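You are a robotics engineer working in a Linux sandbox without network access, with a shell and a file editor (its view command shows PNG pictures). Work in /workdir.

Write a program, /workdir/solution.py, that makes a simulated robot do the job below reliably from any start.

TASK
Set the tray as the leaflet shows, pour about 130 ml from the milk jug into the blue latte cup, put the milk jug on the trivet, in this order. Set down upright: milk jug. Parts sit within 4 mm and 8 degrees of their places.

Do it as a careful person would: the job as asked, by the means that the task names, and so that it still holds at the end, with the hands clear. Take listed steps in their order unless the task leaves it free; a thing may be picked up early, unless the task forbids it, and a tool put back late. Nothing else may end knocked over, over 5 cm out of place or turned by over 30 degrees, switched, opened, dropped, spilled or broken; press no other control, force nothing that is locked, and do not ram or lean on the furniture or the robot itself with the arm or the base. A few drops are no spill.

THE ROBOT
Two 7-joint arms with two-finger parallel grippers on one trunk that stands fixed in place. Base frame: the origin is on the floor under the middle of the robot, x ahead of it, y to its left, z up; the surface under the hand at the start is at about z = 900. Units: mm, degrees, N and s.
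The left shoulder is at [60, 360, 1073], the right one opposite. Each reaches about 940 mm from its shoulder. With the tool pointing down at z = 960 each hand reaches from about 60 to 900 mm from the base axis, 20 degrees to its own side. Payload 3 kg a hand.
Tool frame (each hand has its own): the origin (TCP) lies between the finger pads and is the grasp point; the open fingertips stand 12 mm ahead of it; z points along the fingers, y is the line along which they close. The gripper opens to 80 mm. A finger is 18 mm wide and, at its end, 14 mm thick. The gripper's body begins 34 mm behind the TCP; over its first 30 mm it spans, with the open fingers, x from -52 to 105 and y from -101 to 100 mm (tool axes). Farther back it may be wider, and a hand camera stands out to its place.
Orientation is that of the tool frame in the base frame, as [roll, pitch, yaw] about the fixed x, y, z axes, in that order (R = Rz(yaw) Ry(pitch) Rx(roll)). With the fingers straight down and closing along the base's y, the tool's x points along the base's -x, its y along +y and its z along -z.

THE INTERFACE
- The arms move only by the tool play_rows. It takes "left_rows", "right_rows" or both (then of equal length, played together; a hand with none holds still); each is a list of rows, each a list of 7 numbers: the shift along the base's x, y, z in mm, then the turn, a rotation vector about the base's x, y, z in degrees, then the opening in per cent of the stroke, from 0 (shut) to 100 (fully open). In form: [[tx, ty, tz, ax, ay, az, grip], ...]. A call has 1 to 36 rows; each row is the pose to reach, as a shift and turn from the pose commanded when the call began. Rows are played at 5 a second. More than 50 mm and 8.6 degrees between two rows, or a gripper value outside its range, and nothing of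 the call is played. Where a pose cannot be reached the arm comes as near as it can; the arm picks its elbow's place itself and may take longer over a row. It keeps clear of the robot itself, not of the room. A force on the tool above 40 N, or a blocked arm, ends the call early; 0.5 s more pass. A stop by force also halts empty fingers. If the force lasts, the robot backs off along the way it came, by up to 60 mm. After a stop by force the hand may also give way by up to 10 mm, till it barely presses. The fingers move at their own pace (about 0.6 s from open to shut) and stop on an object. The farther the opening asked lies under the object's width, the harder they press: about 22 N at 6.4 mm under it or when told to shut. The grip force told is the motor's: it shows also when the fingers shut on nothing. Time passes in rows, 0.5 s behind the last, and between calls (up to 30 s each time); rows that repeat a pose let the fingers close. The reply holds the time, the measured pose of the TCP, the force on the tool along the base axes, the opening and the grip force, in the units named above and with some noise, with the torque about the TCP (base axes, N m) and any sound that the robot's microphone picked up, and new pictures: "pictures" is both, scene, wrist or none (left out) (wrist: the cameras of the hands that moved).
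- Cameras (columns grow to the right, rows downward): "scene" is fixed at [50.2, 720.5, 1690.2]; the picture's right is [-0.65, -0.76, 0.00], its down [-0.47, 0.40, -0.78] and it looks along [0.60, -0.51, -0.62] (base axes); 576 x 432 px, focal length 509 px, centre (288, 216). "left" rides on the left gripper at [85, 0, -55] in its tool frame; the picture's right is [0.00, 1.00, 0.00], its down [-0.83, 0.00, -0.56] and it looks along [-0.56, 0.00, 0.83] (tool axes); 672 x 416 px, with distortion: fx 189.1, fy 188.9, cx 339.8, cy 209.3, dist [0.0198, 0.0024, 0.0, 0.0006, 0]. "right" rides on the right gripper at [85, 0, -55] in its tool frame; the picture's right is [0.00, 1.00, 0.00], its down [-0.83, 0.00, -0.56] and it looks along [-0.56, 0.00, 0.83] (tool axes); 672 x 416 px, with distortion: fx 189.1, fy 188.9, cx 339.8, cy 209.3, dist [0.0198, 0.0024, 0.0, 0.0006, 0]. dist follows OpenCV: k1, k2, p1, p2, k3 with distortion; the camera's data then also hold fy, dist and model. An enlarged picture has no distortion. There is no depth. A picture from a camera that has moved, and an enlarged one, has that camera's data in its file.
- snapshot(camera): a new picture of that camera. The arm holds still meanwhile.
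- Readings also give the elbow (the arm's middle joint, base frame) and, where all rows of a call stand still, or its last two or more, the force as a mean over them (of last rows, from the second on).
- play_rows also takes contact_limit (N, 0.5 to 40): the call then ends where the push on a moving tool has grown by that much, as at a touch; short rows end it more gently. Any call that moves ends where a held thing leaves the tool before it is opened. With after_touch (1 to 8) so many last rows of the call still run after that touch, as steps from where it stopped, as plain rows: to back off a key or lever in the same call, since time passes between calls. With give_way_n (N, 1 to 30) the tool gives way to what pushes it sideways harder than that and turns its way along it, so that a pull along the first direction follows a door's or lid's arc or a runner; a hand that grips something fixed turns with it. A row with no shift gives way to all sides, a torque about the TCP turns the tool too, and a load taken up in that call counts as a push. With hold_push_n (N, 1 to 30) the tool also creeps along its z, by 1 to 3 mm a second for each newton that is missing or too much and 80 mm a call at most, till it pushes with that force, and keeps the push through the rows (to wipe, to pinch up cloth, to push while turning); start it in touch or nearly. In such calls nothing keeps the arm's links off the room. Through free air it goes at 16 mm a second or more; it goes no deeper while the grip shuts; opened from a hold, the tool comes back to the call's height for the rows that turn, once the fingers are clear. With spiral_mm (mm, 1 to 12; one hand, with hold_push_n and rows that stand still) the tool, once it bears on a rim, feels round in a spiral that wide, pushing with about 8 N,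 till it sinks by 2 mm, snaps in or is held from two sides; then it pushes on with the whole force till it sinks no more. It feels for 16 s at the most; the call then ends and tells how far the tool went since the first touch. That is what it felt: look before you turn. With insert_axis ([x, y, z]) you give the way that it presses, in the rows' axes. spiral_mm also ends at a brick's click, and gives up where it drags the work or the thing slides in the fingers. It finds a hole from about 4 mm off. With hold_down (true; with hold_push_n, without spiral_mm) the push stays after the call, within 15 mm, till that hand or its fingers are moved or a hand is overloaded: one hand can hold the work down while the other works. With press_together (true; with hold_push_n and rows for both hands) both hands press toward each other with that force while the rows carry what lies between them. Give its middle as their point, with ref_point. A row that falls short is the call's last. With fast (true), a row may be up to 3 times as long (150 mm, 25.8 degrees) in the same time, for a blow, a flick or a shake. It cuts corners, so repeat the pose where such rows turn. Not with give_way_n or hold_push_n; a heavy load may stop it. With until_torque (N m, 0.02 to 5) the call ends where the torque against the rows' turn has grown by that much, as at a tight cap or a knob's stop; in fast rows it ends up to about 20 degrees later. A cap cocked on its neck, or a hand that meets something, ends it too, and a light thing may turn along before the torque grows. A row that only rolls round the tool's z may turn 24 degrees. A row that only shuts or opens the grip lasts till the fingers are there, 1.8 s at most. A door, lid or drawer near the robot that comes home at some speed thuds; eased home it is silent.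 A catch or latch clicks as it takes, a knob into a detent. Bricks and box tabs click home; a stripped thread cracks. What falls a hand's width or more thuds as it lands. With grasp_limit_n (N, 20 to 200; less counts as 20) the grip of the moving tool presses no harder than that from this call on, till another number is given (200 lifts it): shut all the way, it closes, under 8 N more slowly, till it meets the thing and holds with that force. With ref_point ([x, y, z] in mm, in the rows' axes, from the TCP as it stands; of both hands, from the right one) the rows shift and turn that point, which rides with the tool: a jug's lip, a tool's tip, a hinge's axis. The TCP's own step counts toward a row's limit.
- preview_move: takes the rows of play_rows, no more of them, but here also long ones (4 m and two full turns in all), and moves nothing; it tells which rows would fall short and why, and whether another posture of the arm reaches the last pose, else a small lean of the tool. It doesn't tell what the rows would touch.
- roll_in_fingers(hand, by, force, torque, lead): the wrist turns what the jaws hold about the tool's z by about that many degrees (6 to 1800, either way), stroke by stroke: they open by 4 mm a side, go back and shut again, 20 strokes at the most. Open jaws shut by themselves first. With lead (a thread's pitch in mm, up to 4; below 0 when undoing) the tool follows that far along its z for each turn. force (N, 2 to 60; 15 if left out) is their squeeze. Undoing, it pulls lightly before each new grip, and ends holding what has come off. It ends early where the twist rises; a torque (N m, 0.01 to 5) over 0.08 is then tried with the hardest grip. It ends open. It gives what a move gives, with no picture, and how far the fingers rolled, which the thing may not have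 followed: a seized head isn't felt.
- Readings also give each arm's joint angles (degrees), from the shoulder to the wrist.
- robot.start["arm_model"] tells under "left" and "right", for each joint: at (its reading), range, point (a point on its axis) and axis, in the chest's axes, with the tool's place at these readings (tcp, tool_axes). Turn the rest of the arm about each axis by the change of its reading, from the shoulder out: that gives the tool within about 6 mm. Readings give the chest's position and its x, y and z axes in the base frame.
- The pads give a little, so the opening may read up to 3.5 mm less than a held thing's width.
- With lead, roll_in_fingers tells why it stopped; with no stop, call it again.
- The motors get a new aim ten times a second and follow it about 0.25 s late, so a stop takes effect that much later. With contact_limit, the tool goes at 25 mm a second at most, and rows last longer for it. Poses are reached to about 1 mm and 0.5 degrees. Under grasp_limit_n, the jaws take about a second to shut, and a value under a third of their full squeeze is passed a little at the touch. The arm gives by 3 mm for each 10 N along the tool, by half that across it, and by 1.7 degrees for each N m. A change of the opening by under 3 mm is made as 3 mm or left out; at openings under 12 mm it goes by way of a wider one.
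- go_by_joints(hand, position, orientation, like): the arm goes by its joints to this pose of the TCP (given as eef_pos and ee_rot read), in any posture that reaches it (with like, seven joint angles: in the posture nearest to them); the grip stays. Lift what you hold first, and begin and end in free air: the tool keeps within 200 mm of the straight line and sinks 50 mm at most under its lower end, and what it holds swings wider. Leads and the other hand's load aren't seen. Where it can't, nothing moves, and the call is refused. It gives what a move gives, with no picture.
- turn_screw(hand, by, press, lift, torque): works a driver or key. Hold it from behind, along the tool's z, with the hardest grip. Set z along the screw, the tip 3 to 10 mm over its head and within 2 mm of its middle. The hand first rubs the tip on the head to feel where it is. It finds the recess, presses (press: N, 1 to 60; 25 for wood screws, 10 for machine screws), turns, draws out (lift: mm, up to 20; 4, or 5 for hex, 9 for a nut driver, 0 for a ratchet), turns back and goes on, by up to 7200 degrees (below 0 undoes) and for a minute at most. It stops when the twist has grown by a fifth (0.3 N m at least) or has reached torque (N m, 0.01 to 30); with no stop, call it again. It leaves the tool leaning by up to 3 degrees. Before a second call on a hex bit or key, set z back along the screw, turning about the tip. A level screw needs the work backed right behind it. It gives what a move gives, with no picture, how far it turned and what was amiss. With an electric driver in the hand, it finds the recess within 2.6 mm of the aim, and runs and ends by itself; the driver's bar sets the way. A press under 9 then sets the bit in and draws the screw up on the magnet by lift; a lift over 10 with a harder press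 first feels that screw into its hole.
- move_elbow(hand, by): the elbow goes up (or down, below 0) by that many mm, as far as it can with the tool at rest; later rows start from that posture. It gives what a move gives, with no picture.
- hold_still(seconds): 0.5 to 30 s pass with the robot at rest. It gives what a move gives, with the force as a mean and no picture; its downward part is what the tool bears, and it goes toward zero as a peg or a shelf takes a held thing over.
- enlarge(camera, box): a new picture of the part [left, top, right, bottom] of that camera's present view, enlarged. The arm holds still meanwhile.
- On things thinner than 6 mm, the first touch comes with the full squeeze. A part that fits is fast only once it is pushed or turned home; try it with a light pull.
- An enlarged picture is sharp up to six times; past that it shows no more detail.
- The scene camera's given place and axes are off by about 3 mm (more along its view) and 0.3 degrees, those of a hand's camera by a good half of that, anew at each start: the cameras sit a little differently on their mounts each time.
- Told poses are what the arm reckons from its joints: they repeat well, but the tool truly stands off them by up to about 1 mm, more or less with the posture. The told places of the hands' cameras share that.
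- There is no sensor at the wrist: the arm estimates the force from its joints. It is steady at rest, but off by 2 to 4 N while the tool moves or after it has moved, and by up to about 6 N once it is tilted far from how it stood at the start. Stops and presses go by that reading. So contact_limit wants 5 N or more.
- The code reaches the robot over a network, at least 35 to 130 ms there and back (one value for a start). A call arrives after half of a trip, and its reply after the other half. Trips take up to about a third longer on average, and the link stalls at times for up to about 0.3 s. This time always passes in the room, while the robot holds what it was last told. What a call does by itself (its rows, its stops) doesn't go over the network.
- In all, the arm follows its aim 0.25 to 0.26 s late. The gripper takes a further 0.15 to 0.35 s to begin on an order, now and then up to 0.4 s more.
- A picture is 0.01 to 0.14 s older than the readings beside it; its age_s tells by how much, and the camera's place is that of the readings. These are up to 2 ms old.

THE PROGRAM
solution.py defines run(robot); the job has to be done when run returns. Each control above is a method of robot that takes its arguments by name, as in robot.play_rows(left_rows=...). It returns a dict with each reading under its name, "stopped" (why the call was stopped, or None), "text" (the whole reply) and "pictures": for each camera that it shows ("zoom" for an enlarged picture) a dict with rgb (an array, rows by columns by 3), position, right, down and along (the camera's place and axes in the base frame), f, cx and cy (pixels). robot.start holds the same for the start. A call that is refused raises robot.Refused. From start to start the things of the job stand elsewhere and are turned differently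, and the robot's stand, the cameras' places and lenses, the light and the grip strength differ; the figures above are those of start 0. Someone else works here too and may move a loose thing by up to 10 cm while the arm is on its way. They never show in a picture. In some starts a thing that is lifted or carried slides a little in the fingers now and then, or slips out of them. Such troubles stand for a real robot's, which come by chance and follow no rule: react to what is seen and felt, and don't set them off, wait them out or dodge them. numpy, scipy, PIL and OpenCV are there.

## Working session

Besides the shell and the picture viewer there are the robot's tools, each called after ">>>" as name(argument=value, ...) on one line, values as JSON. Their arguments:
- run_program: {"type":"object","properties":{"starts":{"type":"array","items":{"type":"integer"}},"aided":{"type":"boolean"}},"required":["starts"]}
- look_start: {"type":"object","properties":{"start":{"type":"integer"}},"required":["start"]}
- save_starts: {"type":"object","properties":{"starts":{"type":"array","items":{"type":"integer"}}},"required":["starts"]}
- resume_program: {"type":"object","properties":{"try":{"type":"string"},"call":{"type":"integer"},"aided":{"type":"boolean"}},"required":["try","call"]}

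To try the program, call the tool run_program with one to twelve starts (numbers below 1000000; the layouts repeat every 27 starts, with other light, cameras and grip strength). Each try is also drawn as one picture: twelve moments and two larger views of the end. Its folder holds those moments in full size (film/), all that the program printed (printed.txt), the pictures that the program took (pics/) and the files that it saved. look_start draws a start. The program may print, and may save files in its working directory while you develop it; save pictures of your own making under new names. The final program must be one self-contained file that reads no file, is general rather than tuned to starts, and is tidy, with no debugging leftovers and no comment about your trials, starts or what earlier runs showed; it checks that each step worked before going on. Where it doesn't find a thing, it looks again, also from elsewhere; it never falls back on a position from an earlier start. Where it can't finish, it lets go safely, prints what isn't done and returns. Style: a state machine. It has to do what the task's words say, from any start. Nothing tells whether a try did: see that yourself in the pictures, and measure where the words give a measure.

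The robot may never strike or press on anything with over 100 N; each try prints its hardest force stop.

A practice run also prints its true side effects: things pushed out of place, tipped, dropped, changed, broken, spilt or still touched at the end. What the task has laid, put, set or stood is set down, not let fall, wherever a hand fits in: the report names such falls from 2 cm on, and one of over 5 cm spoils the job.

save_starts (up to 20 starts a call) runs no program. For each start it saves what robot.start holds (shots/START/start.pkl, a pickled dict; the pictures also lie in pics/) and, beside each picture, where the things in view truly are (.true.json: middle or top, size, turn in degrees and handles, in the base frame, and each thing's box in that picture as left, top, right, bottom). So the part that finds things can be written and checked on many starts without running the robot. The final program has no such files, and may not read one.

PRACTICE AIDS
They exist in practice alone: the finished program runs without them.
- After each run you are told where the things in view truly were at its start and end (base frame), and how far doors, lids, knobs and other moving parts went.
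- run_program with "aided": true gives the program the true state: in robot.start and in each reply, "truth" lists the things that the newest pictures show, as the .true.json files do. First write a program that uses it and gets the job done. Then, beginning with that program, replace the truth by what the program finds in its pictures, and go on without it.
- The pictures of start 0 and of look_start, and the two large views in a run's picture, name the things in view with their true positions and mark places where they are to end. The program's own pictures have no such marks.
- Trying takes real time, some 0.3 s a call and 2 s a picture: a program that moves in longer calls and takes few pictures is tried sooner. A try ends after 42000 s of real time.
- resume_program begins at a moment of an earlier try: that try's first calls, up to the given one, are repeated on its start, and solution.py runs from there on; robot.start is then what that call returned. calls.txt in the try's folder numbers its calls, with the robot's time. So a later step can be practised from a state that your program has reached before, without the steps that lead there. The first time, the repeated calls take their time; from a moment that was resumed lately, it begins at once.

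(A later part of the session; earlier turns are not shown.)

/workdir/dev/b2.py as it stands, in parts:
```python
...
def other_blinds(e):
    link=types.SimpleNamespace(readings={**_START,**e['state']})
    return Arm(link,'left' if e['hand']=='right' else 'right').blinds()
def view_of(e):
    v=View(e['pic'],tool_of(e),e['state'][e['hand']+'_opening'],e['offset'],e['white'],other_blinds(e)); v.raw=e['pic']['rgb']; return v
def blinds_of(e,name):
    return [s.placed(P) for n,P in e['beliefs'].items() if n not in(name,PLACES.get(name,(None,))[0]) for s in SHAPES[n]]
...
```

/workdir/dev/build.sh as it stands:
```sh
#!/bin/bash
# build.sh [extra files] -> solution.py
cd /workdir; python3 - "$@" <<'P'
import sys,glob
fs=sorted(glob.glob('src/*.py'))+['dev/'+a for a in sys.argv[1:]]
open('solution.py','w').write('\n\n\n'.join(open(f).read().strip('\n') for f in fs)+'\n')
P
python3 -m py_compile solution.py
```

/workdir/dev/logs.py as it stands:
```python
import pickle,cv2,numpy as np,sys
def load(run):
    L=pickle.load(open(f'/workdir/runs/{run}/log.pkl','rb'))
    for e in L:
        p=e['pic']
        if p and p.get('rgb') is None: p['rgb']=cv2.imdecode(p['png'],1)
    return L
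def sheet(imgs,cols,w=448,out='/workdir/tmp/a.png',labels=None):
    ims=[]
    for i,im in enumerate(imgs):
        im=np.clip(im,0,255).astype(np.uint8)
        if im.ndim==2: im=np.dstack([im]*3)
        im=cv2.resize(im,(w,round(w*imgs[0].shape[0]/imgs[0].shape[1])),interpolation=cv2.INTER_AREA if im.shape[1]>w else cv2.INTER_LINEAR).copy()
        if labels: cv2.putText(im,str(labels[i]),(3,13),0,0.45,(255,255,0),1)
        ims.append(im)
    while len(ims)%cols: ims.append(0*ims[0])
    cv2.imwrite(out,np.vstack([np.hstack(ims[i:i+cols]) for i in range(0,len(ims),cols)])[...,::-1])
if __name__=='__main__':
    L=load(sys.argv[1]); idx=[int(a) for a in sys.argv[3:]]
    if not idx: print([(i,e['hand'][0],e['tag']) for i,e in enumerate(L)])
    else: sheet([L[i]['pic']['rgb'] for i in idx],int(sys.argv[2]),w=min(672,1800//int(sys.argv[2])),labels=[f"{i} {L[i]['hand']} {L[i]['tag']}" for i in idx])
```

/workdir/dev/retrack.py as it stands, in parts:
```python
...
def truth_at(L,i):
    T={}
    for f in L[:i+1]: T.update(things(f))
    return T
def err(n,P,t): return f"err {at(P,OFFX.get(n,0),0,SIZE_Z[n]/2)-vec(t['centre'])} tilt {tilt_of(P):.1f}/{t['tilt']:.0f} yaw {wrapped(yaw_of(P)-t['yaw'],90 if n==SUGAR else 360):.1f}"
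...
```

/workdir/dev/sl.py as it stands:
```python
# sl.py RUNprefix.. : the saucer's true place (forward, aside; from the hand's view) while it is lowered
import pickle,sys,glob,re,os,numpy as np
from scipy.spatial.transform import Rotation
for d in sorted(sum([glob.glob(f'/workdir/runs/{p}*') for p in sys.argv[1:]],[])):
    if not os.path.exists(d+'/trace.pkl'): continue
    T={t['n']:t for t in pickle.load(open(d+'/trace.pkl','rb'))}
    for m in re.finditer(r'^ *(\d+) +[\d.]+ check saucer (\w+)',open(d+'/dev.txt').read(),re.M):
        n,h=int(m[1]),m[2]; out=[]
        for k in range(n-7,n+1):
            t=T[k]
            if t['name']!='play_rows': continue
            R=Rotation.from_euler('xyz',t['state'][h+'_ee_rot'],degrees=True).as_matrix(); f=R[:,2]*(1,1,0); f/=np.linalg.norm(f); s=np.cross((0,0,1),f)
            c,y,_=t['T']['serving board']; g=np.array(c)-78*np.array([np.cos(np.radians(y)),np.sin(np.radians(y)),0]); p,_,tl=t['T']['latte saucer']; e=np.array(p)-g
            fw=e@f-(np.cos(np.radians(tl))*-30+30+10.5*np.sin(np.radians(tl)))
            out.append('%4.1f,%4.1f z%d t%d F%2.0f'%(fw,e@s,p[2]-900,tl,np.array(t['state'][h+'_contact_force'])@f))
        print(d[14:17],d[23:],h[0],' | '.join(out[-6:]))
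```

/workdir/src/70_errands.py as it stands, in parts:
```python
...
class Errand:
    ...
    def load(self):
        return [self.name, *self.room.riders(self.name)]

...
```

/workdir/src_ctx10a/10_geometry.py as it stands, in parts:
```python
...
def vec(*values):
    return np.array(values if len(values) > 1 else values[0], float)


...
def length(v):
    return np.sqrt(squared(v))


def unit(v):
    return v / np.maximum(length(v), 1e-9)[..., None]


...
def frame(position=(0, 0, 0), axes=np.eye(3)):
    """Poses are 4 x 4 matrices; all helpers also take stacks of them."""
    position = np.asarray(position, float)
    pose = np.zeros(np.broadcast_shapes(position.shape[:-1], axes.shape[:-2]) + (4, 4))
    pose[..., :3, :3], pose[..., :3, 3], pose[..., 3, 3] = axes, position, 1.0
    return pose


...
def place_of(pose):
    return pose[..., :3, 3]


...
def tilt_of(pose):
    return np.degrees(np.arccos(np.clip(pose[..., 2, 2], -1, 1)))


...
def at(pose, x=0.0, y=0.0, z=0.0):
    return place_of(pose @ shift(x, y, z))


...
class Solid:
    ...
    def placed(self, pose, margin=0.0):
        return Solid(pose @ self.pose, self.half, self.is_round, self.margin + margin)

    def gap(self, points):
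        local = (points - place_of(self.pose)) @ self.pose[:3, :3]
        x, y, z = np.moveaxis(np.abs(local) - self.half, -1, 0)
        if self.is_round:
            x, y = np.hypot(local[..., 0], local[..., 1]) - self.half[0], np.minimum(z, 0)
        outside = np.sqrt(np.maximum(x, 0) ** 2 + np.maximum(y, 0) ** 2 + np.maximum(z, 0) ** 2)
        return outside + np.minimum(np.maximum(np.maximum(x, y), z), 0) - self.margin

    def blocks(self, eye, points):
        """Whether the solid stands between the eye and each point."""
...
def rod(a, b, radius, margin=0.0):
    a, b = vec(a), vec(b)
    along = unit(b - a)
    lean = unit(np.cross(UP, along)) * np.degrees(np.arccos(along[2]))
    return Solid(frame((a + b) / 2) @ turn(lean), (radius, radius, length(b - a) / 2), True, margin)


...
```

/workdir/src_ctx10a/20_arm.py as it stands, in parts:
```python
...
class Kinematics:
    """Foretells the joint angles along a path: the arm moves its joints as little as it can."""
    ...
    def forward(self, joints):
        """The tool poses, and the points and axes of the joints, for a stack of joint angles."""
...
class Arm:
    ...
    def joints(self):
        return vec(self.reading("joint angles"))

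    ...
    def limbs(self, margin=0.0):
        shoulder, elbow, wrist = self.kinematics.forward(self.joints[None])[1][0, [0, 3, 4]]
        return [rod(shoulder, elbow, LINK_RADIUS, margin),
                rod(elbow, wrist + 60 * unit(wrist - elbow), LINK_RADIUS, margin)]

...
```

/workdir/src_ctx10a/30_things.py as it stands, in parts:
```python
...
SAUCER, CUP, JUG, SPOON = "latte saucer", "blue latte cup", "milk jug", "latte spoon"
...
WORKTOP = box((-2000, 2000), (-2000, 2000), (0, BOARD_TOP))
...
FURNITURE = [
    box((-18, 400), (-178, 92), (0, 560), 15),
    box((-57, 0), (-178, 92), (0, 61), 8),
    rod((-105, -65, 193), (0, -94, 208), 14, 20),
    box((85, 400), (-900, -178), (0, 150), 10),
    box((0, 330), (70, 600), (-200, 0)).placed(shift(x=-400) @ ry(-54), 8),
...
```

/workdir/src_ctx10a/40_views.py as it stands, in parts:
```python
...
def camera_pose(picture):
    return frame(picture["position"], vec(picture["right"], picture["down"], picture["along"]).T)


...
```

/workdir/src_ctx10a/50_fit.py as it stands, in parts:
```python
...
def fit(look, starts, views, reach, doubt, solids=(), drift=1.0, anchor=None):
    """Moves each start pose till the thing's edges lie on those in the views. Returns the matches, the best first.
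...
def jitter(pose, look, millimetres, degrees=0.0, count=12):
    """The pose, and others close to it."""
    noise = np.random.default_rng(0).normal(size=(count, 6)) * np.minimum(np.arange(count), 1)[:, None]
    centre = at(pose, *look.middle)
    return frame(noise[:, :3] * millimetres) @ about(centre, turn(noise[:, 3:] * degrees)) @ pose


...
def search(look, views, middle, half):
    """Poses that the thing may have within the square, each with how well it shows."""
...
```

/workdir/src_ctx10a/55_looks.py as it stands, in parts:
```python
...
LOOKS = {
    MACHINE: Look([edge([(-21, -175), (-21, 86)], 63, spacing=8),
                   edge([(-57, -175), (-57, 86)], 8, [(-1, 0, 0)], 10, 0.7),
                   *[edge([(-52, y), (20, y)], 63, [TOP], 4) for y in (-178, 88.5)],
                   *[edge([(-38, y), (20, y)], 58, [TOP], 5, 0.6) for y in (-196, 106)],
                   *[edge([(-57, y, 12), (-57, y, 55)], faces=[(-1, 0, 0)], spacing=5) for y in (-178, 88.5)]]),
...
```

```bash
cd /workdir; awk '$1>=62 && $1<=160' runs/030_start34/dev.txt | grep -E "held|tray|placed" | cut -c1-140; python3 dev/sl.py 026 027 | cut -c1-125
```

```text
 63  102.4   #45 track saucer r True 0.73/0.30/0.73/0.31 moved 1.5 err [ 0.4 -2.5  2. ] tilt 26.8/27 held o=1.0
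 67  110.0   #47 track tray lr True 0.69/0.23/0.69/0.23 moved 1.0 err [-0.3 -0.1 -0.8] tilt 0.3/0 yaw 0.0 
 69  110.0   #49 track saucer lr True 0.81/0.44/0.82/0.45 moved 3.1 err [-0.1  0.4  0.8] tilt 21.8/22 held o=1.0
 78  127.8   #51 track tray lr True 0.71/0.26/0.71/0.26 moved 0.3 err [-0.3 -0.4 -0.7] tilt 0.2/0 yaw 0.0 
 80  127.8   placed saucer False [1.7 2.4 0.  4.5] TRUE [2.  1.3 2.5] yaw 0.0 tilt 5
 84  136.9   #55 track tray lr True 0.71/0.36/0.71/0.36 moved 1.4 err [-1.   0.7 -0.2] tilt 0.3/0 yaw 0.1 
 86  136.9   placed saucer False [1.6 3.1 0.  4.8] TRUE [2.  1.3 2.5] yaw 0.0 tilt 5
101  163.4   #61 track saucer l True 0.77/0.33/0.80/0.36 moved 4.2 err [-3.4 -7.   4.5] tilt 28.7/28 held o=0.7
105  168.1   #63 track tray lr True 0.65/0.20/0.65/0.19 moved 1.8 err [-0.4  0.6 -0.4] tilt 0.2/0 yaw -0.2 
107  168.1   #65 track saucer lr True 0.45/0.11/0.59/0.20 moved 15.5 err [ 1.4  5.6 -2.3] tilt 23.1/24 held o=0.7
110  174.1   #67 track tray lr True 0.66/0.22/0.66/0.22 moved 0.2 err [-0.4  0.6 -0.6] tilt 0.2/0 yaw -0.2 
112  174.1   #69 track saucer lr True 0.58/0.20/0.58/0.20 moved 0.1 err [ 0.8  5.5 -3.3] tilt 22.7/23 held o=0.7
120  190.6   #71 track tray lr True 0.61/0.21/0.62/0.22 moved 0.9 err [-0.4  1.5 -0.5] tilt 0.2/0 yaw -0.1 
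122  190.6   placed saucer False [2.8 1.3 0.  5.5] TRUE [ 5.  -0.7  3.5] yaw 0.0 tilt 7
126  200.7   #75 track tray lr True 0.70/0.36/0.70/0.36 moved 0.7 err [-1.   1.1 -0.3] tilt 0.3/0 yaw -0.0 
128  200.7   placed saucer False [3.4 3.  0.  6.1] TRUE [ 5.  -0.7  3.5] yaw 0.0 tilt 7
141  225.1   #81 track saucer r True 0.66/0.26/0.66/0.26 moved 4.9 err [ 1.5 -0.3 -0.5] tilt 25.8/26 held o=0.3
145  228.9   #83 track tray lr True 0.68/0.19/0.68/0.19 moved 1.7 err [-0.8  1.  -0.8] tilt 0.2/0 yaw -0.3 
147  228.9   #85 track saucer lr True 0.76/0.30/0.75/0.30 moved 1.0 err [ 1.1  0.9 -0.4] tilt 20.2/20 held o=0.3
155  245.7   #87 track tray lr True 0.69/0.17/0.70/0.18 moved 0.2 err [-0.5  1.1 -0.8] tilt 0.1/0 yaw -0.3 
157  245.7   placed saucer True [0.6 0.6 0.  0.1] TRUE [-1.  -0.6 -0.5] yaw 0.0 tilt 0
026 27 r -6.4, 1.0 z36 t24 F-2 | -1.1, 0.0 z25 t6 F-1 | -0.8, 0.4 z21 t0 F-2 | -0.8, 0.4 z21 t0 F-2 | -0.8, 0.4 z21 t0 F-2 | 
026 28 r -7.1,-1.0 z36 t24 F-4 | -1.5, 0.0 z25 t7 F-2 | -0.9,-1.0 z23 t3 F-1 | -1.2,-0.7 z21 t0 F-1 | -1.2,-0.7 z21 t0 F-1 | 
026 29 r -4.8,-1.4 z35 t24 F 2 |  0.8,-1.4 z24 t6 F 2 |  2.0,-0.4 z22 t1 F 1 |  1.3,-0.2 z21 t0 F 1 |  1.3,-0.2 z21 t0 F 1 | 
026 30 r -8.3, 1.4 z35 t24 F-3 | -3.0, 1.4 z25 t7 F-2 | -0.7, 0.2 z21 t0 F-1 | -0.7, 0.2 z21 t0 F-1 | -0.7, 0.2 z21 t0 F-1 | 
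026 31 r -6.5, 0.0 z36 t24 F-3 | -1.9, 1.0 z25 t6 F 1 | -0.6, 0.0 z21 t0 F-1 | -0.6, 0.0 z21 t0 F-2 | -0.6, 0.0 z21 t0 F-2 | 
026 33 r -6.5, 0.9 z36 t24 F 3 | -2.8,-0.6 z25 t7 F-0 | -0.9, 0.4 z21 t0 F 2 | -0.9, 0.4 z21 t0 F 2 | -0.9, 0.4 z21 t0 F 2 | 
027 29 r -5.5, 0.9 z35 t24 F 2 |  1.4, 0.8 z24 t5 F 3 |  1.4, 0.9 z21 t0 F 2 |  1.4, 0.9 z21 t0 F 2 |  1.4, 0.9 z21 t0 F 2 | 
027 30 r -7.2, 0.2 z37 t23 F-1 | -2.9, 0.4 z25 t6 F-1 | -2.7, 0.4 z24 t5 F 0 | -2.7, 0.4 z24 t5 F-0 | -2.7, 0.4 z24 t5 F 0 | 
027 32 l -6.0,-1.2 z36 t24 F-2 |  0.6,-1.3 z24 t6 F-1 | -1.7,-0.8 z23 t3 F-0 | -1.3,-0.8 z22 t1 F-0 | -0.2,-1.0 z21 t0 F-0 | 
027 33 r -6.9, 0.0 z36 t24 F 2 | -1.5, 0.0 z25 t7 F 1 | -4.4, 0.1 z24 t6 F 1 | -4.4, 0.1 z24 t6 F 1 | -4.4, 0.1 z24 t6 F 1 | 
027 33 r -7.0,-1.0 z36 t24 F-0 | -1.4,-0.0 z24 t5 F 2 | -1.3,-0.2 z21 t0 F 0 | -1.3,-0.2 z21 t0 F 0 | -1.3,-0.2 z21 t0 F 0 | 
027 34 r -7.6, 0.9 z36 t24 F 1 | -2.3,-0.1 z24 t6 F-2 | -4.2, 0.5 z24 t6 F-1 | -4.2, 0.5 z24 t6 F-1 | -4.2, 0.5 z24 t6 F-1 | 
027 34 l -8.5, 1.3 z36 t24 F-0 | -2.3, 0.0 z24 t6 F 0 | -1.1, 0.0 z21 t0 F 0 | -1.1, 0.0 z21 t0 F 0 | -1.1, 0.0 z21 t0 F 0 | 
027 35 r -6.4, 0.9 z36 t24 F-0 |  0.1, 0.5 z24 t6 F 1 |  0.1, 0.9 z23 t2 F-1 |  0.4, 0.9 z21 t0 F-1 |  0.4, 0.9 z21 t0 F-1 | 
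027 36 r -2.9,-0.6 z35 t23 F 1 |  1.0,-0.1 z24 t6 F-1 |  0.7,-0.4 z23 t3 F-1 |  1.3,-0.4 z21 t0 F-0 |  1.3,-0.4 z21 t0 F-0 | 
027 37 r -4.4, 0.5 z36 t24 F 0 |  1.0,-0.5 z24 t6 F-2 |  0.9,-0.3 z22 t2 F-1 |  1.3,-0.3 z21 t0 F-0 |  1.3,-0.3 z21 t0 F-0 | 
```

```bash
cd /workdir; cat > dev/mk.py <<'P'
# first-stage pours: last readings, rows of the last call, settled reading
import pickle,sys,glob,re,numpy as np
for pre in sys.argv[1:]:
  for d in sorted(glob.glob(f'/workdir/runs/{pre}*')):
    try: T={t['n']:t for t in pickle.load(open(d+'/trace.pkl','rb'))}; txt=open(d+'/dev.txt').read()
    except Exception: continue
    R=[(int(m[1]),float(m[2]),float(m[3]),float(m[4])) for m in re.finditer(r'^ *(\d+) +([\d.]+) +#\d+ level .* milk (\S+) tilt (\S+) true',txt,re.M)]
    for i in range(4,len(R)):
        if R[i][3]<10 and R[i-1][3]>40:
            rows=T[R[i-1][0]+1]['args'].get('right_rows',(0,4))[1]-4
            print(d[14:17],d[23:],' '.join('%.0f@%.1f'%r[2:] for r in R[i-4:i]),'rows',rows,'-> %.1f  (+%.1f)'%(R[i][2],R[i][2]-R[i-1][2]))
P
python3 dev/mk.py 025 026 027 030; cat dev/retrack.py
```

```text
026 27 77@60.9 93@62.2 98@63.5 114@64.9 rows 4 -> 129.2  (+15.4)
026 28 78@62.5 86@63.6 100@65.1 112@66.5 rows 4 -> 125.1  (+13.1)
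026 29 94@61.6 100@62.8 109@64.3 126@65.1 rows 0 -> 129.5  (+3.7)
026 30 84@58.7 96@60.4 106@60.7 118@62.2 rows 2 -> 119.5  (+1.7)
026 30 118@54.2 118@55.3 118@58.0 125@59.2 rows 2 -> 118.6  (+-6.4)
026 30 124@52.6 123@55.0 124@56.7 132@58.2 rows 0 -> 124.2  (+-7.9)
026 31 94@63.8 98@65.2 105@66.5 116@68.1 rows 6 -> 134.3  (+18.6)
026 33 78@57.5 98@59.0 106@59.3 120@60.4 rows 1 -> 129.3  (+9.2)
027 29 89@61.6 96@63.0 104@63.5 122@65.1 rows 2 -> 127.5  (+5.7)
027 30 89@58.1 102@59.1 112@60.3 126@61.2 rows 0 -> 121.8  (+-4.1)
027 32 82@60.5 90@61.4 104@62.5 113@63.4 rows 5 -> 132.4  (+19.0)
027 33 76@57.0 98@58.7 108@59.1 120@60.3 rows 2 -> 130.0  (+9.5)
027 34 85@63.7 98@64.8 111@65.5 116@67.2 rows 4 -> 134.0  (+17.9)
027 35 89@61.4 100@62.5 110@63.7 119@64.7 rows 2 -> 134.3  (+15.0)
027 36 85@58.9 98@59.3 108@60.3 119@61.5 rows 2 -> 131.6  (+12.6)
027 37 91@61.8 105@62.3 111@64.0 122@65.0 rows 1 -> 135.4  (+13.0)
030 34 83@61.8 97@63.5 109@64.5 117@65.4 rows 3 -> 119.0  (+2.1)
030 34 118@60.7 118@62.6 125@64.1 129@66.4 rows 5 -> 128.1  (+-0.8)
030 35 90@58.2 101@59.1 108@60.0 118@60.9 rows 3 -> 130.8  (+12.9)
030 36 78@58.2 91@59.1 105@60.6 121@62.0 rows 2 -> 130.7  (+9.5)
030 43 76@63.6 94@65.0 104@66.5 112@67.2 rows 5 -> 129.4  (+16.9)
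030 44 80@60.8 92@61.8 104@62.8 111@64.0 rows 5 -> 130.6  (+19.5)
030 45 71@55.3 87@56.3 100@57.7 113@58.3 rows 4 -> 118.0  (+5.4)
030 45 117@54.0 124@55.3 127@57.3 129@58.9 rows 2 -> 127.7  (+-1.1)
030 46 69@61.2 90@62.0 104@63.3 112@64.8 rows 6 -> 134.5  (+22.1)
030 52 87@56.3 98@57.8 107@58.3 123@59.4 rows 1 -> 120.8  (+-2.2)
# retrack.py RUN thing [true|belief|off]: replays track() on the logged close-ups
from b2 import *
import types
def groups(L,short):
    G=[]
    for i,e in enumerate(L):
        if e['tag']=='track '+short or (short=='cup' and e['tag']=='pour'):
            if G and G[-1][-1]==i-1 and L[i-1]['call']==e['call']-1 and L[i-1]['hand']!=e['hand'] and len(G[-1])<2: G[-1].append(i)
            else: G.append([i])
    return G
def retrack(L,g,n,belief):
    e=L[g[0]]; room=Room([types.SimpleNamespace(held=h,pose=np.eye(4),in_hand=e['beliefs'].get(h)) for h in e['held']]); room.poses=dict(e['beliefs']); room.poses[n]=belief
    if room.holder(n): room.holder(n).in_hand=belief
    global best_fit
    S=[]; bf=best_fit
    def best_fit(*a,**k): r=bf(*a,**k); S.append('%.2f %.2f'%r[1:]); return r
    try: r=Scout(room).track(n,None,[view_of(L[i]) for i in g])
    finally: best_fit=bf
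    return r,room.pose(n),S
def truth_at(L,i):
    T={}
    for f in L[:i+1]: T.update(things(f))
    return T
def err(n,P,t): return f"err {at(P,OFFX.get(n,0),0,SIZE_Z[n]/2)-vec(t['centre'])} tilt {tilt_of(P):.1f}/{t['tilt']:.0f} yaw {wrapped(yaw_of(P)-t['yaw'],90 if n==SUGAR else 360):.1f}"
if __name__=='__main__':
    L=load(sys.argv[1]); n=NAME[sys.argv[2]]; mode=sys.argv[3]; np.set_printoptions(precision=1)
    for g in groups(L,sys.argv[2])[:int(sys.argv[4]) if len(sys.argv)>4 else 99]:
        t=truth_at(L,g[-1])[n]; B=L[g[0]]['beliefs'][n]
        if mode=='yaw': B=B@rz(t['yaw']-yaw_of(B))
        r,P,S=retrack(L,g,n,B); print(g,''.join(L[i]['hand'][0] for i in g),r,S,err(n,P,t))
```

```bash
cd /workdir; export OMP_NUM_THREADS=1 OPENBLAS_NUM_THREADS=1; bash dev/build.sh; cat dev/b2.py | head -30; cat dev/ov.py; cd dev; python3 ov.py 030_start34 saucer 64 65 68 69
```

```text
# offline access to src/*.py and the y0 logs
import glob,sys,pickle,json,os
sys.path.insert(0,'/workdir/dev')
for f in sorted(glob.glob('/workdir/src/*.py')): exec(compile(open(f).read(),f,'exec'))
from logs import load,sheet
np.set_printoptions(precision=2,suppress=True,linewidth=200)
SIZE_Z={TRAY:16,TRIVET:8,SAUCER:21,BISCUIT_DISH:22,SUGAR_DISH:19,BISCUIT:19,SUGAR:16,SPOON:8,CUP:65,JUG:110}
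OFFX={CUP:17.5,JUG:11.3}
NAME={'tray':TRAY,'trivet':TRIVET,'saucer':SAUCER,'green':BISCUIT_DISH,'blue':SUGAR_DISH,'biscuit':BISCUIT,'lump':SUGAR,'spoon':SPOON,'cup':CUP,'jug':JUG}
def things(e):
    tr=e.get('truth') or []
    return {t['name']:t for t in (tr['things'] if isinstance(tr,dict) else tr)}
def true_pose(t): return frame(t['centre'])@rz(t['yaw'])@shift(-OFFX.get(t['name'],0),0,-SIZE_Z[t['name']]/2)
def tool_of(e):
    s,h=e['state'],e['hand']
    return frame(s[h+'_eef_pos'],Rotation.from_euler('xyz',s[h+'_ee_rot'],degrees=True).as_matrix())
import types
_START=pickle.load(open('/workdir/shots/0/start.pkl','rb'))
def other_blinds(e):
    link=types.SimpleNamespace(readings={**_START,**e['state']})
    return Arm(link,'left' if e['hand']=='right' else 'right').blinds()
def view_of(e):
    v=View(e['pic'],tool_of(e),e['state'][e['hand']+'_opening'],e['offset'],e['white'],other_blinds(e)); v.raw=e['pic']['rgb']; return v
def blinds_of(e,name):
    return [s.placed(P) for n,P in e['beliefs'].items() if n not in(name,PLACES.get(name,(None,))[0]) for s in SHAPES[n]]
def overlay(v,look,poses,size=440,solids=(),margin=1.15,around=None,gamma=0.65):
    poses=np.reshape(poses,(-1,4,4))
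    u=v.project(look.seen_from(poses[:1],v.eye)[0][0] if around is None else around); lo,hi=u.min(0),u.max(0); c=(lo+hi)/2; k=size/max((hi-lo).max()*margin,20)
    M=np.array([[k,0,size/2-k*c[0]],[0,k,size/2-k*c[1]]]); im=cv2.warpAffine((255*(v.raw/255)**gamma).astype(np.uint8),M,(size,size),flags=cv2.INTER_CUBIC)
    for P,col in zip(poses,((255,0,0),(0,255,0),(255,255,0))):
# ov.py RUN thing idx... : truth (red) and later belief (green) on the pictures
from b2 import *
L=load(sys.argv[1]); n=NAME[sys.argv[2]]; ims=[]; lab=[]
for i in map(int,sys.argv[3:]):
    e=L[i]; T={}
    for f in L[:i+1]: T.update(things(f))
    j=i+1
    while j<len(L)-1 and L[j]['call']==L[j-1]['call']+1 and L[j]['hand']!=e['hand'] and L[j]['tag']==e['tag']: j+=1
    B=L[min(j,len(L)-1)]['beliefs'].get(n)
    ims.append(overlay(view_of(e),LOOKS[n],[true_pose(T[n])]+([B] if B is not None else []),solids=blinds_of(e,n))); lab.append(f"{i} {e['hand']} {e['tag']}")
sheet(ims,min(len(ims),4),w=440,labels=lab)
```

View /workdir/tmp/a.png

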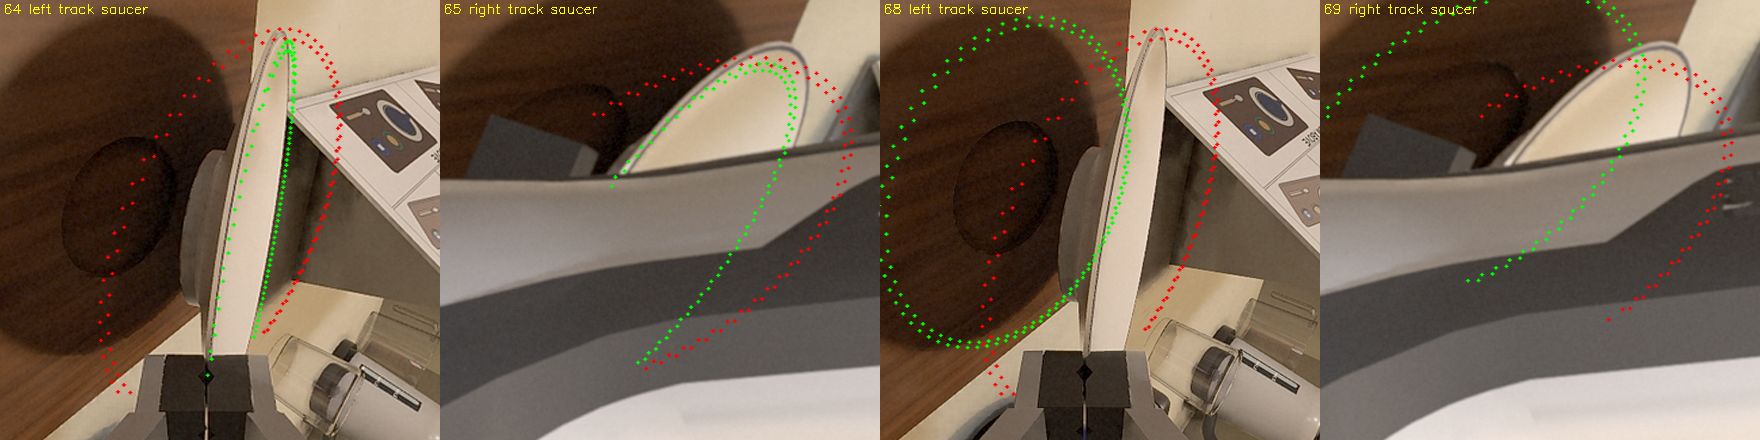

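```bash
cd /workdir/dev; export OMP_NUM_THREADS=1 OPENBLAS_NUM_THREADS=1; cat > ../tmp/q3.py <<'P'
import sys; sys.path.insert(0,'/workdir/dev')
from retrack import *
np.set_printoptions(precision=1)
look=LOOKS[SAUCER]
for run,g in (('030_start34',[61]),('030_start34',[64,65]),('030_start34',[45]),('030_start46',[49])):
    L=load(run); t=truth_at(L,g[-1])[SAUCER]; B=L[g[-1]+1]['beliefs'][SAUCER] if len(g)==1 else L[g[-1]+1]['beliefs'][SAUCER]
    B0=L[g[0]]['beliefs'][SAUCER]; Tt=frame(vec(t['centre'])-at(B0,z=10.5))@B0
    V=[view_of(L[i]) for i in g]; bl=blinds_of(L[g[0]],SAUCER)
    print(run,g,'belief',err(SAUCER,B0,t))
    M=fit(look,jitter(Tt,look,vec(4,4,2),vec(2,2,2),30),V,2.0,vec(24,24,6,15,15,18),bl,len(V)>1)
    last=None
    for m in M[:30]:
        e=at(m.pose,z=10.5)-vec(t['centre'])
        if last is None or length(e-last)>1.5: print('   %.2f %.3f'%m[1:],e,'%.1f'%tilt_of(m.pose)); 
        last=e
        if m.evidence<M[0].evidence-0.08: break
P
python3 ../tmp/q3.py
```

```text
030_start34 [61] belief err [-0.8 -3.9  4.9] tilt 28.3/28 yaw 43.8
   0.81 0.363 [ 1.2  1.3 -2. ] 28.3
   0.80 0.355 [-0.5 -1.7  0.4] 28.5
   0.72 0.306 [-1.3  1.3 -1.2] 28.5
   0.73 0.304 [ 3.2  0.9 -2.4] 28.1
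   0.72 0.302 [-0.9 -1.3 -0.5] 27.8
   0.70 0.294 [-1.   1.9 -1.7] 28.4
   0.71 0.291 [-1.7 -2.   0.2] 27.9
   0.70 0.285 [ 1.8  0.8 -2.7] 27.6
   0.68 0.276 [-2.3  1.1 -1.5] 28.0
030_start34 [64, 65] belief err [ 0.1 -7.5  5.9] tilt 23.2/24 yaw 43.4
   0.59 0.204 [ 3.7  7.5 -4.1] 23.2
   0.58 0.199 [ 1.5  5.2 -2.5] 23.3
   0.58 0.198 [ 3.7  7.3 -3.8] 23.1
   0.58 0.196 [ 1.3  5.1 -2.3] 23.2
   0.55 0.181 [ 2.1  5.4 -2.3] 23.3
   0.56 0.181 [ 0.2  3.2 -1.8] 22.7
   0.54 0.171 [-1.3  1.8 -0.9] 22.9
   0.54 0.168 [ 3.5  6.2 -3.2] 22.8
   0.50 0.150 [-0.9  5.  -2.3] 23.4
   0.50 0.142 [-1.   1.9 -1. ] 22.7
   0.48 0.132 [-1.1  5.  -2.3] 23.4
   0.47 0.123 [ 0.9  0.7 -0.1] 23.5
030_start34 [45] belief err [-0.2 -3.8  2.1] tilt 27.8/27 yaw 47.3
   0.75 0.322 [-1.5  3.9 -2.3] 26.5
   0.75 0.320 [-1.2  2.6 -1.4] 26.6
   0.74 0.314 [-0.8  1.6 -0.7] 26.6
   0.74 0.312 [-0.2 -0.4  0.6] 26.7
   0.71 0.292 [-0.6  2.7 -1.4] 26.5
   0.68 0.269 [-0.1  5.5 -3. ] 26.3
   0.68 0.266 [-0.6 -0.5 -0.1] 26.0
   0.66 0.264 [-3.3  2.4 -1.8] 26.7
   0.67 0.263 [ 1.3  1.5 -0.2] 26.5
   0.67 0.262 [-1.1 -0.2 -0.4] 26.1
   0.66 0.260 [-2.6  0.4 -0.4] 26.9
   0.67 0.260 [-0.7 -1.4  0.5] 26.2
   0.65 0.259 [-2.8  1.2 -0.9] 26.8
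   0.66 0.255 [ 0.5 -4.4  2.5] 26.2
   0.62 0.238 [-1.2  5.3 -3.7] 25.8
030_start46 [49] belief err [ 2.1 -1.8  3. ] tilt 28.3/28 yaw 144.8
   0.79 0.344 [-0.1 -0.2  0.4] 28.0
   0.78 0.343 [ 0.5 -1.3  1.2] 28.1
   0.78 0.341 [-0.5  0.6 -0.2] 27.9
   0.78 0.337 [ 0.2 -0.9  0.9] 28.0
   0.77 0.335 [ 1.  -2.   1.9] 28.1
   0.74 0.312 [-0.3  1.2 -0.5] 27.9
   0.71 0.297 [-0.8  3.8 -2.2] 27.7
   0.72 0.296 [ 0.6  2.9 -1.1] 27.7
   0.71 0.296 [-0.2  4.2 -2.1] 27.6
   0.71 0.289 [ 1.2  1.9 -0.3] 27.8
   0.69 0.285 [-0.  -1.1  0.4] 27.6
   0.69 0.282 [ 1.3 -6.4  4.5] 28.5
   0.67 0.272 [-1.4 -2.1  0.9] 28.3
   0.67 0.263 [ 1.4 -3.1  2.1] 27.7
```

```bash
cd /workdir/dev; export OMP_NUM_THREADS=1 OPENBLAS_NUM_THREADS=1; cat > ../tmp/q4.py <<'P'
import sys; sys.path.insert(0,'/workdir/dev')
from retrack import *
ims=[];lab=[]
for run,i in (('030_start34',63),('030_start34',47),('030_start43',None),('027_start32',None),('030_start44',None),('030_start52',None)):
    L=load(run)
    if i is None: i=[k for k,e in enumerate(L) if e['tag']=='track tray' and SAUCER in e['held'] and e['held'][e['hand']=='left']==SAUCER][0]
    e=L[i]
    if e['held'][e['hand']=='left']!=SAUCER: i-=1; e=L[i]
    v=view_of(e); im=v.raw.copy(); H,W=im.shape[:2]
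    u,w=np.meshgrid(np.arange(0,W,8),np.arange(0,H,8)); rays=np.stack([(u-v.middle[0])/v.focal,(w-v.middle[1])/v.focal,np.ones(u.shape)],-1)@v.camera[:3,:3].T
    P=v.eye+rays*((915-v.eye[2])/rays[...,2:]); hid=np.any([s.blocks(v.eye,P) for s in other_blinds(e)],0)
    for a,b in zip(u[hid],w[hid]): cv2.circle(im,(int(a),int(b)),1,(255,0,0),-1)
    ims.append(im); lab.append(f"{run} {i} {e['hand']}")
sheet(ims,3,w=560,labels=lab)
P
python3 ../tmp/q4.py
```

```text
(no output)
```

View /workdir/tmp/a.png

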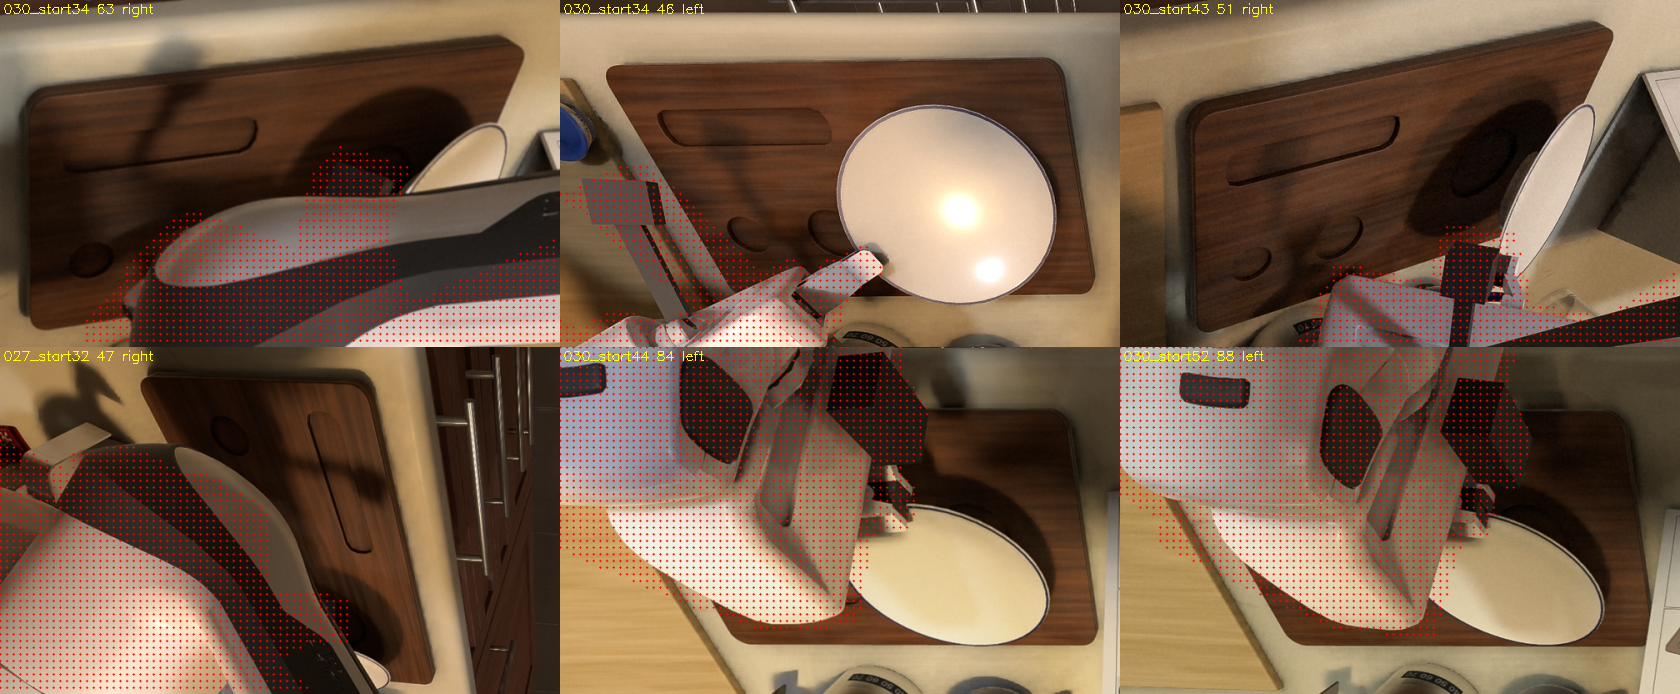

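```bash
cd /workdir/dev; export OMP_NUM_THREADS=1 OPENBLAS_NUM_THREADS=1; cat > ../tmp/q4.py <<'P'
import sys; sys.path.insert(0,'/workdir/dev')
from retrack import *
import b2
ims=[];lab=[]
for run,i in (('030_start34',63),('030_start43',51),('027_start32',47),('030_start34',81+1),('030_start46',104),('030_start36',None)):
    L=load(run)
    if i is None: i=[k for k,e in enumerate(L) if e['tag']=='track tray' and CUP in e['held'] and e['held'][e['hand']=='left']==CUP][0]
    e=L[i]
    v=view_of(e); im=v.raw.copy(); H,W=im.shape[:2]
    arm=Arm(types.SimpleNamespace(readings={**b2._START,**e['state']}),'left' if e['hand']=='right' else 'right')
    _,pts,ax=arm.kinematics.forward(arm.joints[None]); elbow,wrist=pts[0,3],pts[0,4]; a6=ax[0,5]; f=unit(wrist-elbow)
    if i==63: print(pts[0],ax[0])
    u,w=np.meshgrid(np.arange(0,W,8),np.arange(0,H,8)); rays=np.stack([(u-v.middle[0])/v.focal,(w-v.middle[1])/v.focal,np.ones(u.shape)],-1)@v.camera[:3,:3].T
    P=v.eye+rays*((915-v.eye[2])/rays[...,2:])
    for k,(col,S) in enumerate((((255,0,0),other_blinds(e)),((0,255,0),[rod(wrist+75*a6+55*f,wrist+40*a6-230*f,55)]),((0,80,255),[rod(wrist-75*a6+55*f,wrist-40*a6-230*f,55)]))):
        hid=np.any([s.blocks(v.eye,P) for s in S],0)
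        for a,b in zip(u[hid],w[hid]): cv2.circle(im,(int(a)+3*(k==1),int(b)+3*(k==2)),1,col,-1)
    ims.append(im); lab.append(f"{run} {i} {e['hand']}")
sheet(ims,3,w=560,labels=lab)
P
python3 ../tmp/q4.py
```

```text
[[  60.1   359.9  1073.  ]
 [  60.1   359.9  1073.  ]
 [ 217.91  285.66 1336.48]
 [ 265.86  234.24 1293.29]
 [ 539.68  -26.26 1186.7 ]
 [ 539.68  -26.26 1186.7 ]
 [ 593.39   13.99 1065.56]] [[ 0.    0.   -1.  ]
 [ 0.43  0.9   0.  ]
 [-0.5   0.23 -0.83]
 [ 0.64  0.75 -0.17]
 [-0.61  0.64  0.46]
 [ 0.78  0.4   0.48]
 [ 0.01 -0.78  0.63]]
```

View /workdir/tmp/a.png

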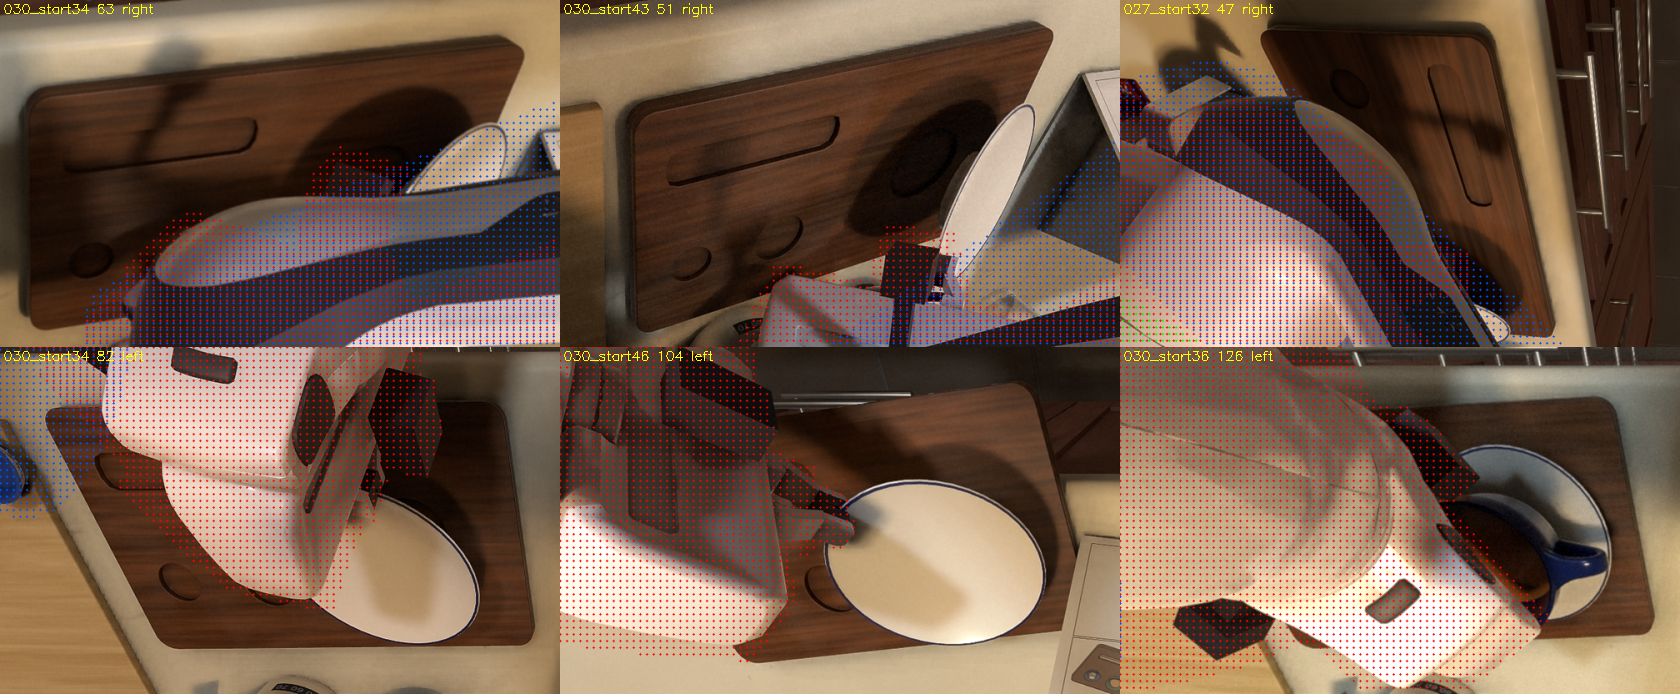

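```bash
cd /workdir/dev; export OMP_NUM_THREADS=1 OPENBLAS_NUM_THREADS=1; cat > ../tmp/q5.py <<'P'
import sys; sys.path.insert(0,'/workdir/dev')
from retrack import *
ims=[]
for n in (16,13):
    st=pickle.load(open(f'/workdir/shots/{n}/start.pkl','rb')); p=st['pictures']['scene']; im=np.array(p['rgb']).copy(); C=camera_pose(p); H,W=im.shape[:2]
    u,w=np.meshgrid(np.arange(0,W,7),np.arange(0,H,7)); P=place_of(C)+1500*np.stack([(u-p['cx'])/p['f'],(w-p['cy'])/p['f'],np.ones(u.shape)],-1)@C[:3,:3].T
    for side in('left','right'):
        arm=Arm(types.SimpleNamespace(readings=st),side); _,pts,ax=arm.kinematics.forward(arm.joints[None]); elbow,wrist=pts[0,3],pts[0,4]; a6=ax[0,5]; f=unit(wrist-elbow)
        for k,(col,S) in enumerate((((255,0,0),arm.limbs()[1:2]),((0,80,255),[rod(wrist-70*a6+50*f,wrist-35*a6-230*f,45)]))):
            hid=np.any([s.blocks(place_of(C),P) for s in S],0)
            for a,b in zip(u[hid],w[hid]): cv2.circle(im,(int(a)+3*k,int(b)+3*k),1,col,-1)
    ims.append(im)
sheet(ims,2,w=576,labels=['16','13'])
P
python3 ../tmp/q5.py
```

```text
(no output)
```

View /workdir/tmp/a.png

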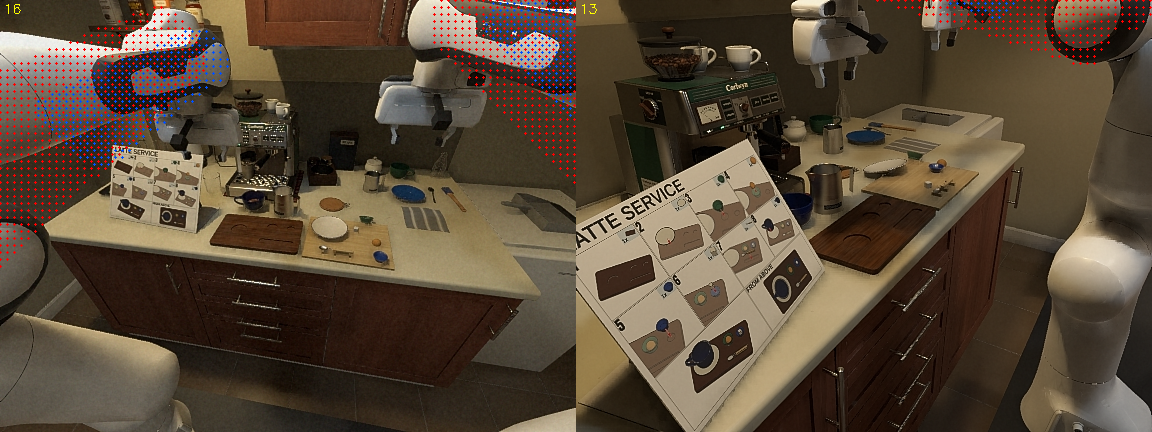

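```bash
cd /workdir/dev; export OMP_NUM_THREADS=1 OPENBLAS_NUM_THREADS=1; python3 - <<'P'
import pickle,numpy as np,cv2
st=pickle.load(open('/workdir/shots/16/start.pkl','rb'))
for s in('left','right'): print(s,np.round(st['arm_model'][s]['axis'],2).tolist())
im=cv2.imread('/workdir/tmp/a.png'); cv2.imwrite('/workdir/tmp/b.png',cv2.resize(im[0:150,330:576],None,fx=3,fy=3,interpolation=cv2.INTER_NEAREST))
P
```

```text
left [[0.0, 0.0, -1.0], [0.01, 1.0, 0.0], [0.37, -0.01, -0.93], [0.06, 1.0, 0.02], [-1.0, 0.06, -0.04], [0.06, 1.0, 0.0], [-0.0, -0.0, 1.0]]
right [[0.0, 0.0, 1.0], [-0.27, 0.96, 0.0], [-0.1, -0.03, 0.99], [-0.36, 0.93, -0.01], [0.91, 0.36, 0.19], [-0.36, 0.93, 0.0], [0.0, 0.0, -1.0]]
```

View /workdir/tmp/b.png

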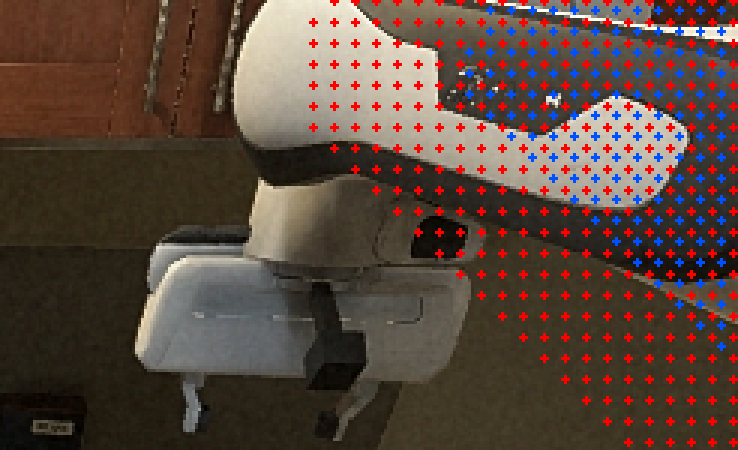

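```bash
cd /workdir/dev; export OMP_NUM_THREADS=1 OPENBLAS_NUM_THREADS=1; cat > ../tmp/q6.py <<'P'
import sys,re; sys.path.insert(0,'/workdir/dev')
from retrack import *
import b2
K={s:Kinematics(b2._START,s) for s in('left','right')}
for d in sorted(glob.glob('/workdir/runs/0[23][670]_start*')):
    if not os.path.exists(d+'/trace.pkl'): continue
    T=pickle.load(open(d+'/trace.pkl','rb')); m=re.search(r'machine True \[(.*?)\]',open(d+'/dev.txt').read()); M=frame(vec([float(x) for x in m[1].split()]))
    F=[s.placed(M,-s.margin) for s in FURNITURE]+[WORKTOP]; out=[]
    for s in K:
        q=vec([t['state'][s+'_joint angles'] for t in T]); _,p,a=K[s].forward(q); b=p[:,4]+a[:,5]*(-65 if s=='left' else 65)
        g=np.array([f.gap(b)-60 for f in F]); i=np.unravel_index(g.argmin(),g.shape); out.append('%s %.0f (solid %d)'%(s[0],g.min(),i[0]))
    print(d[14:],*out,end=' | ')
P
python3 ../tmp/q6.py
```

```text
026_start27 l 212 (solid 5) r 133 (solid 6) | 026_start28 l 124 (solid 4) r 101 (solid 6) | 026_start29 l 149 (solid 6) r 104 (solid 6) | 026_start30 l 167 (solid 6) r 115 (solid 6) | 026_start31 l 167 (solid 6) r 113 (solid 6) | 026_start33 l 173 (solid 6) r 113 (solid 6) | 027_start29 l 162 (solid 6) r 123 (solid 6) | 027_start30 l 153 (solid 6) r 117 (solid 6) | 027_start32 l 96 (solid 4) r 124 (solid 6) | 027_start33 l 174 (solid 6) r 111 (solid 6) | 027_start34 l 169 (solid 6) r 132 (solid 6) | 027_start35 l 97 (solid 4) r 116 (solid 6) | 027_start36 l 218 (solid 5) r 128 (solid 0) | 027_start37 l 93 (solid 4) r 109 (solid 6) | 030_start34 l 159 (solid 6) r 120 (solid 6) | 030_start35 l 99 (solid 4) r 119 (solid 6) | 030_start36 l 218 (solid 5) r 120 (solid 6) | 030_start43 l 107 (solid 4) r 85 (solid 6) | 030_start44 l 118 (solid 4) r 108 (solid 6) | 030_start45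 l 141 (solid 6) r 78 (solid 6) | 030_start46 l 108 (solid 5) r 91 (solid 6) | 030_start52 l 104 (solid 4) r 79 (solid 6) | 
```

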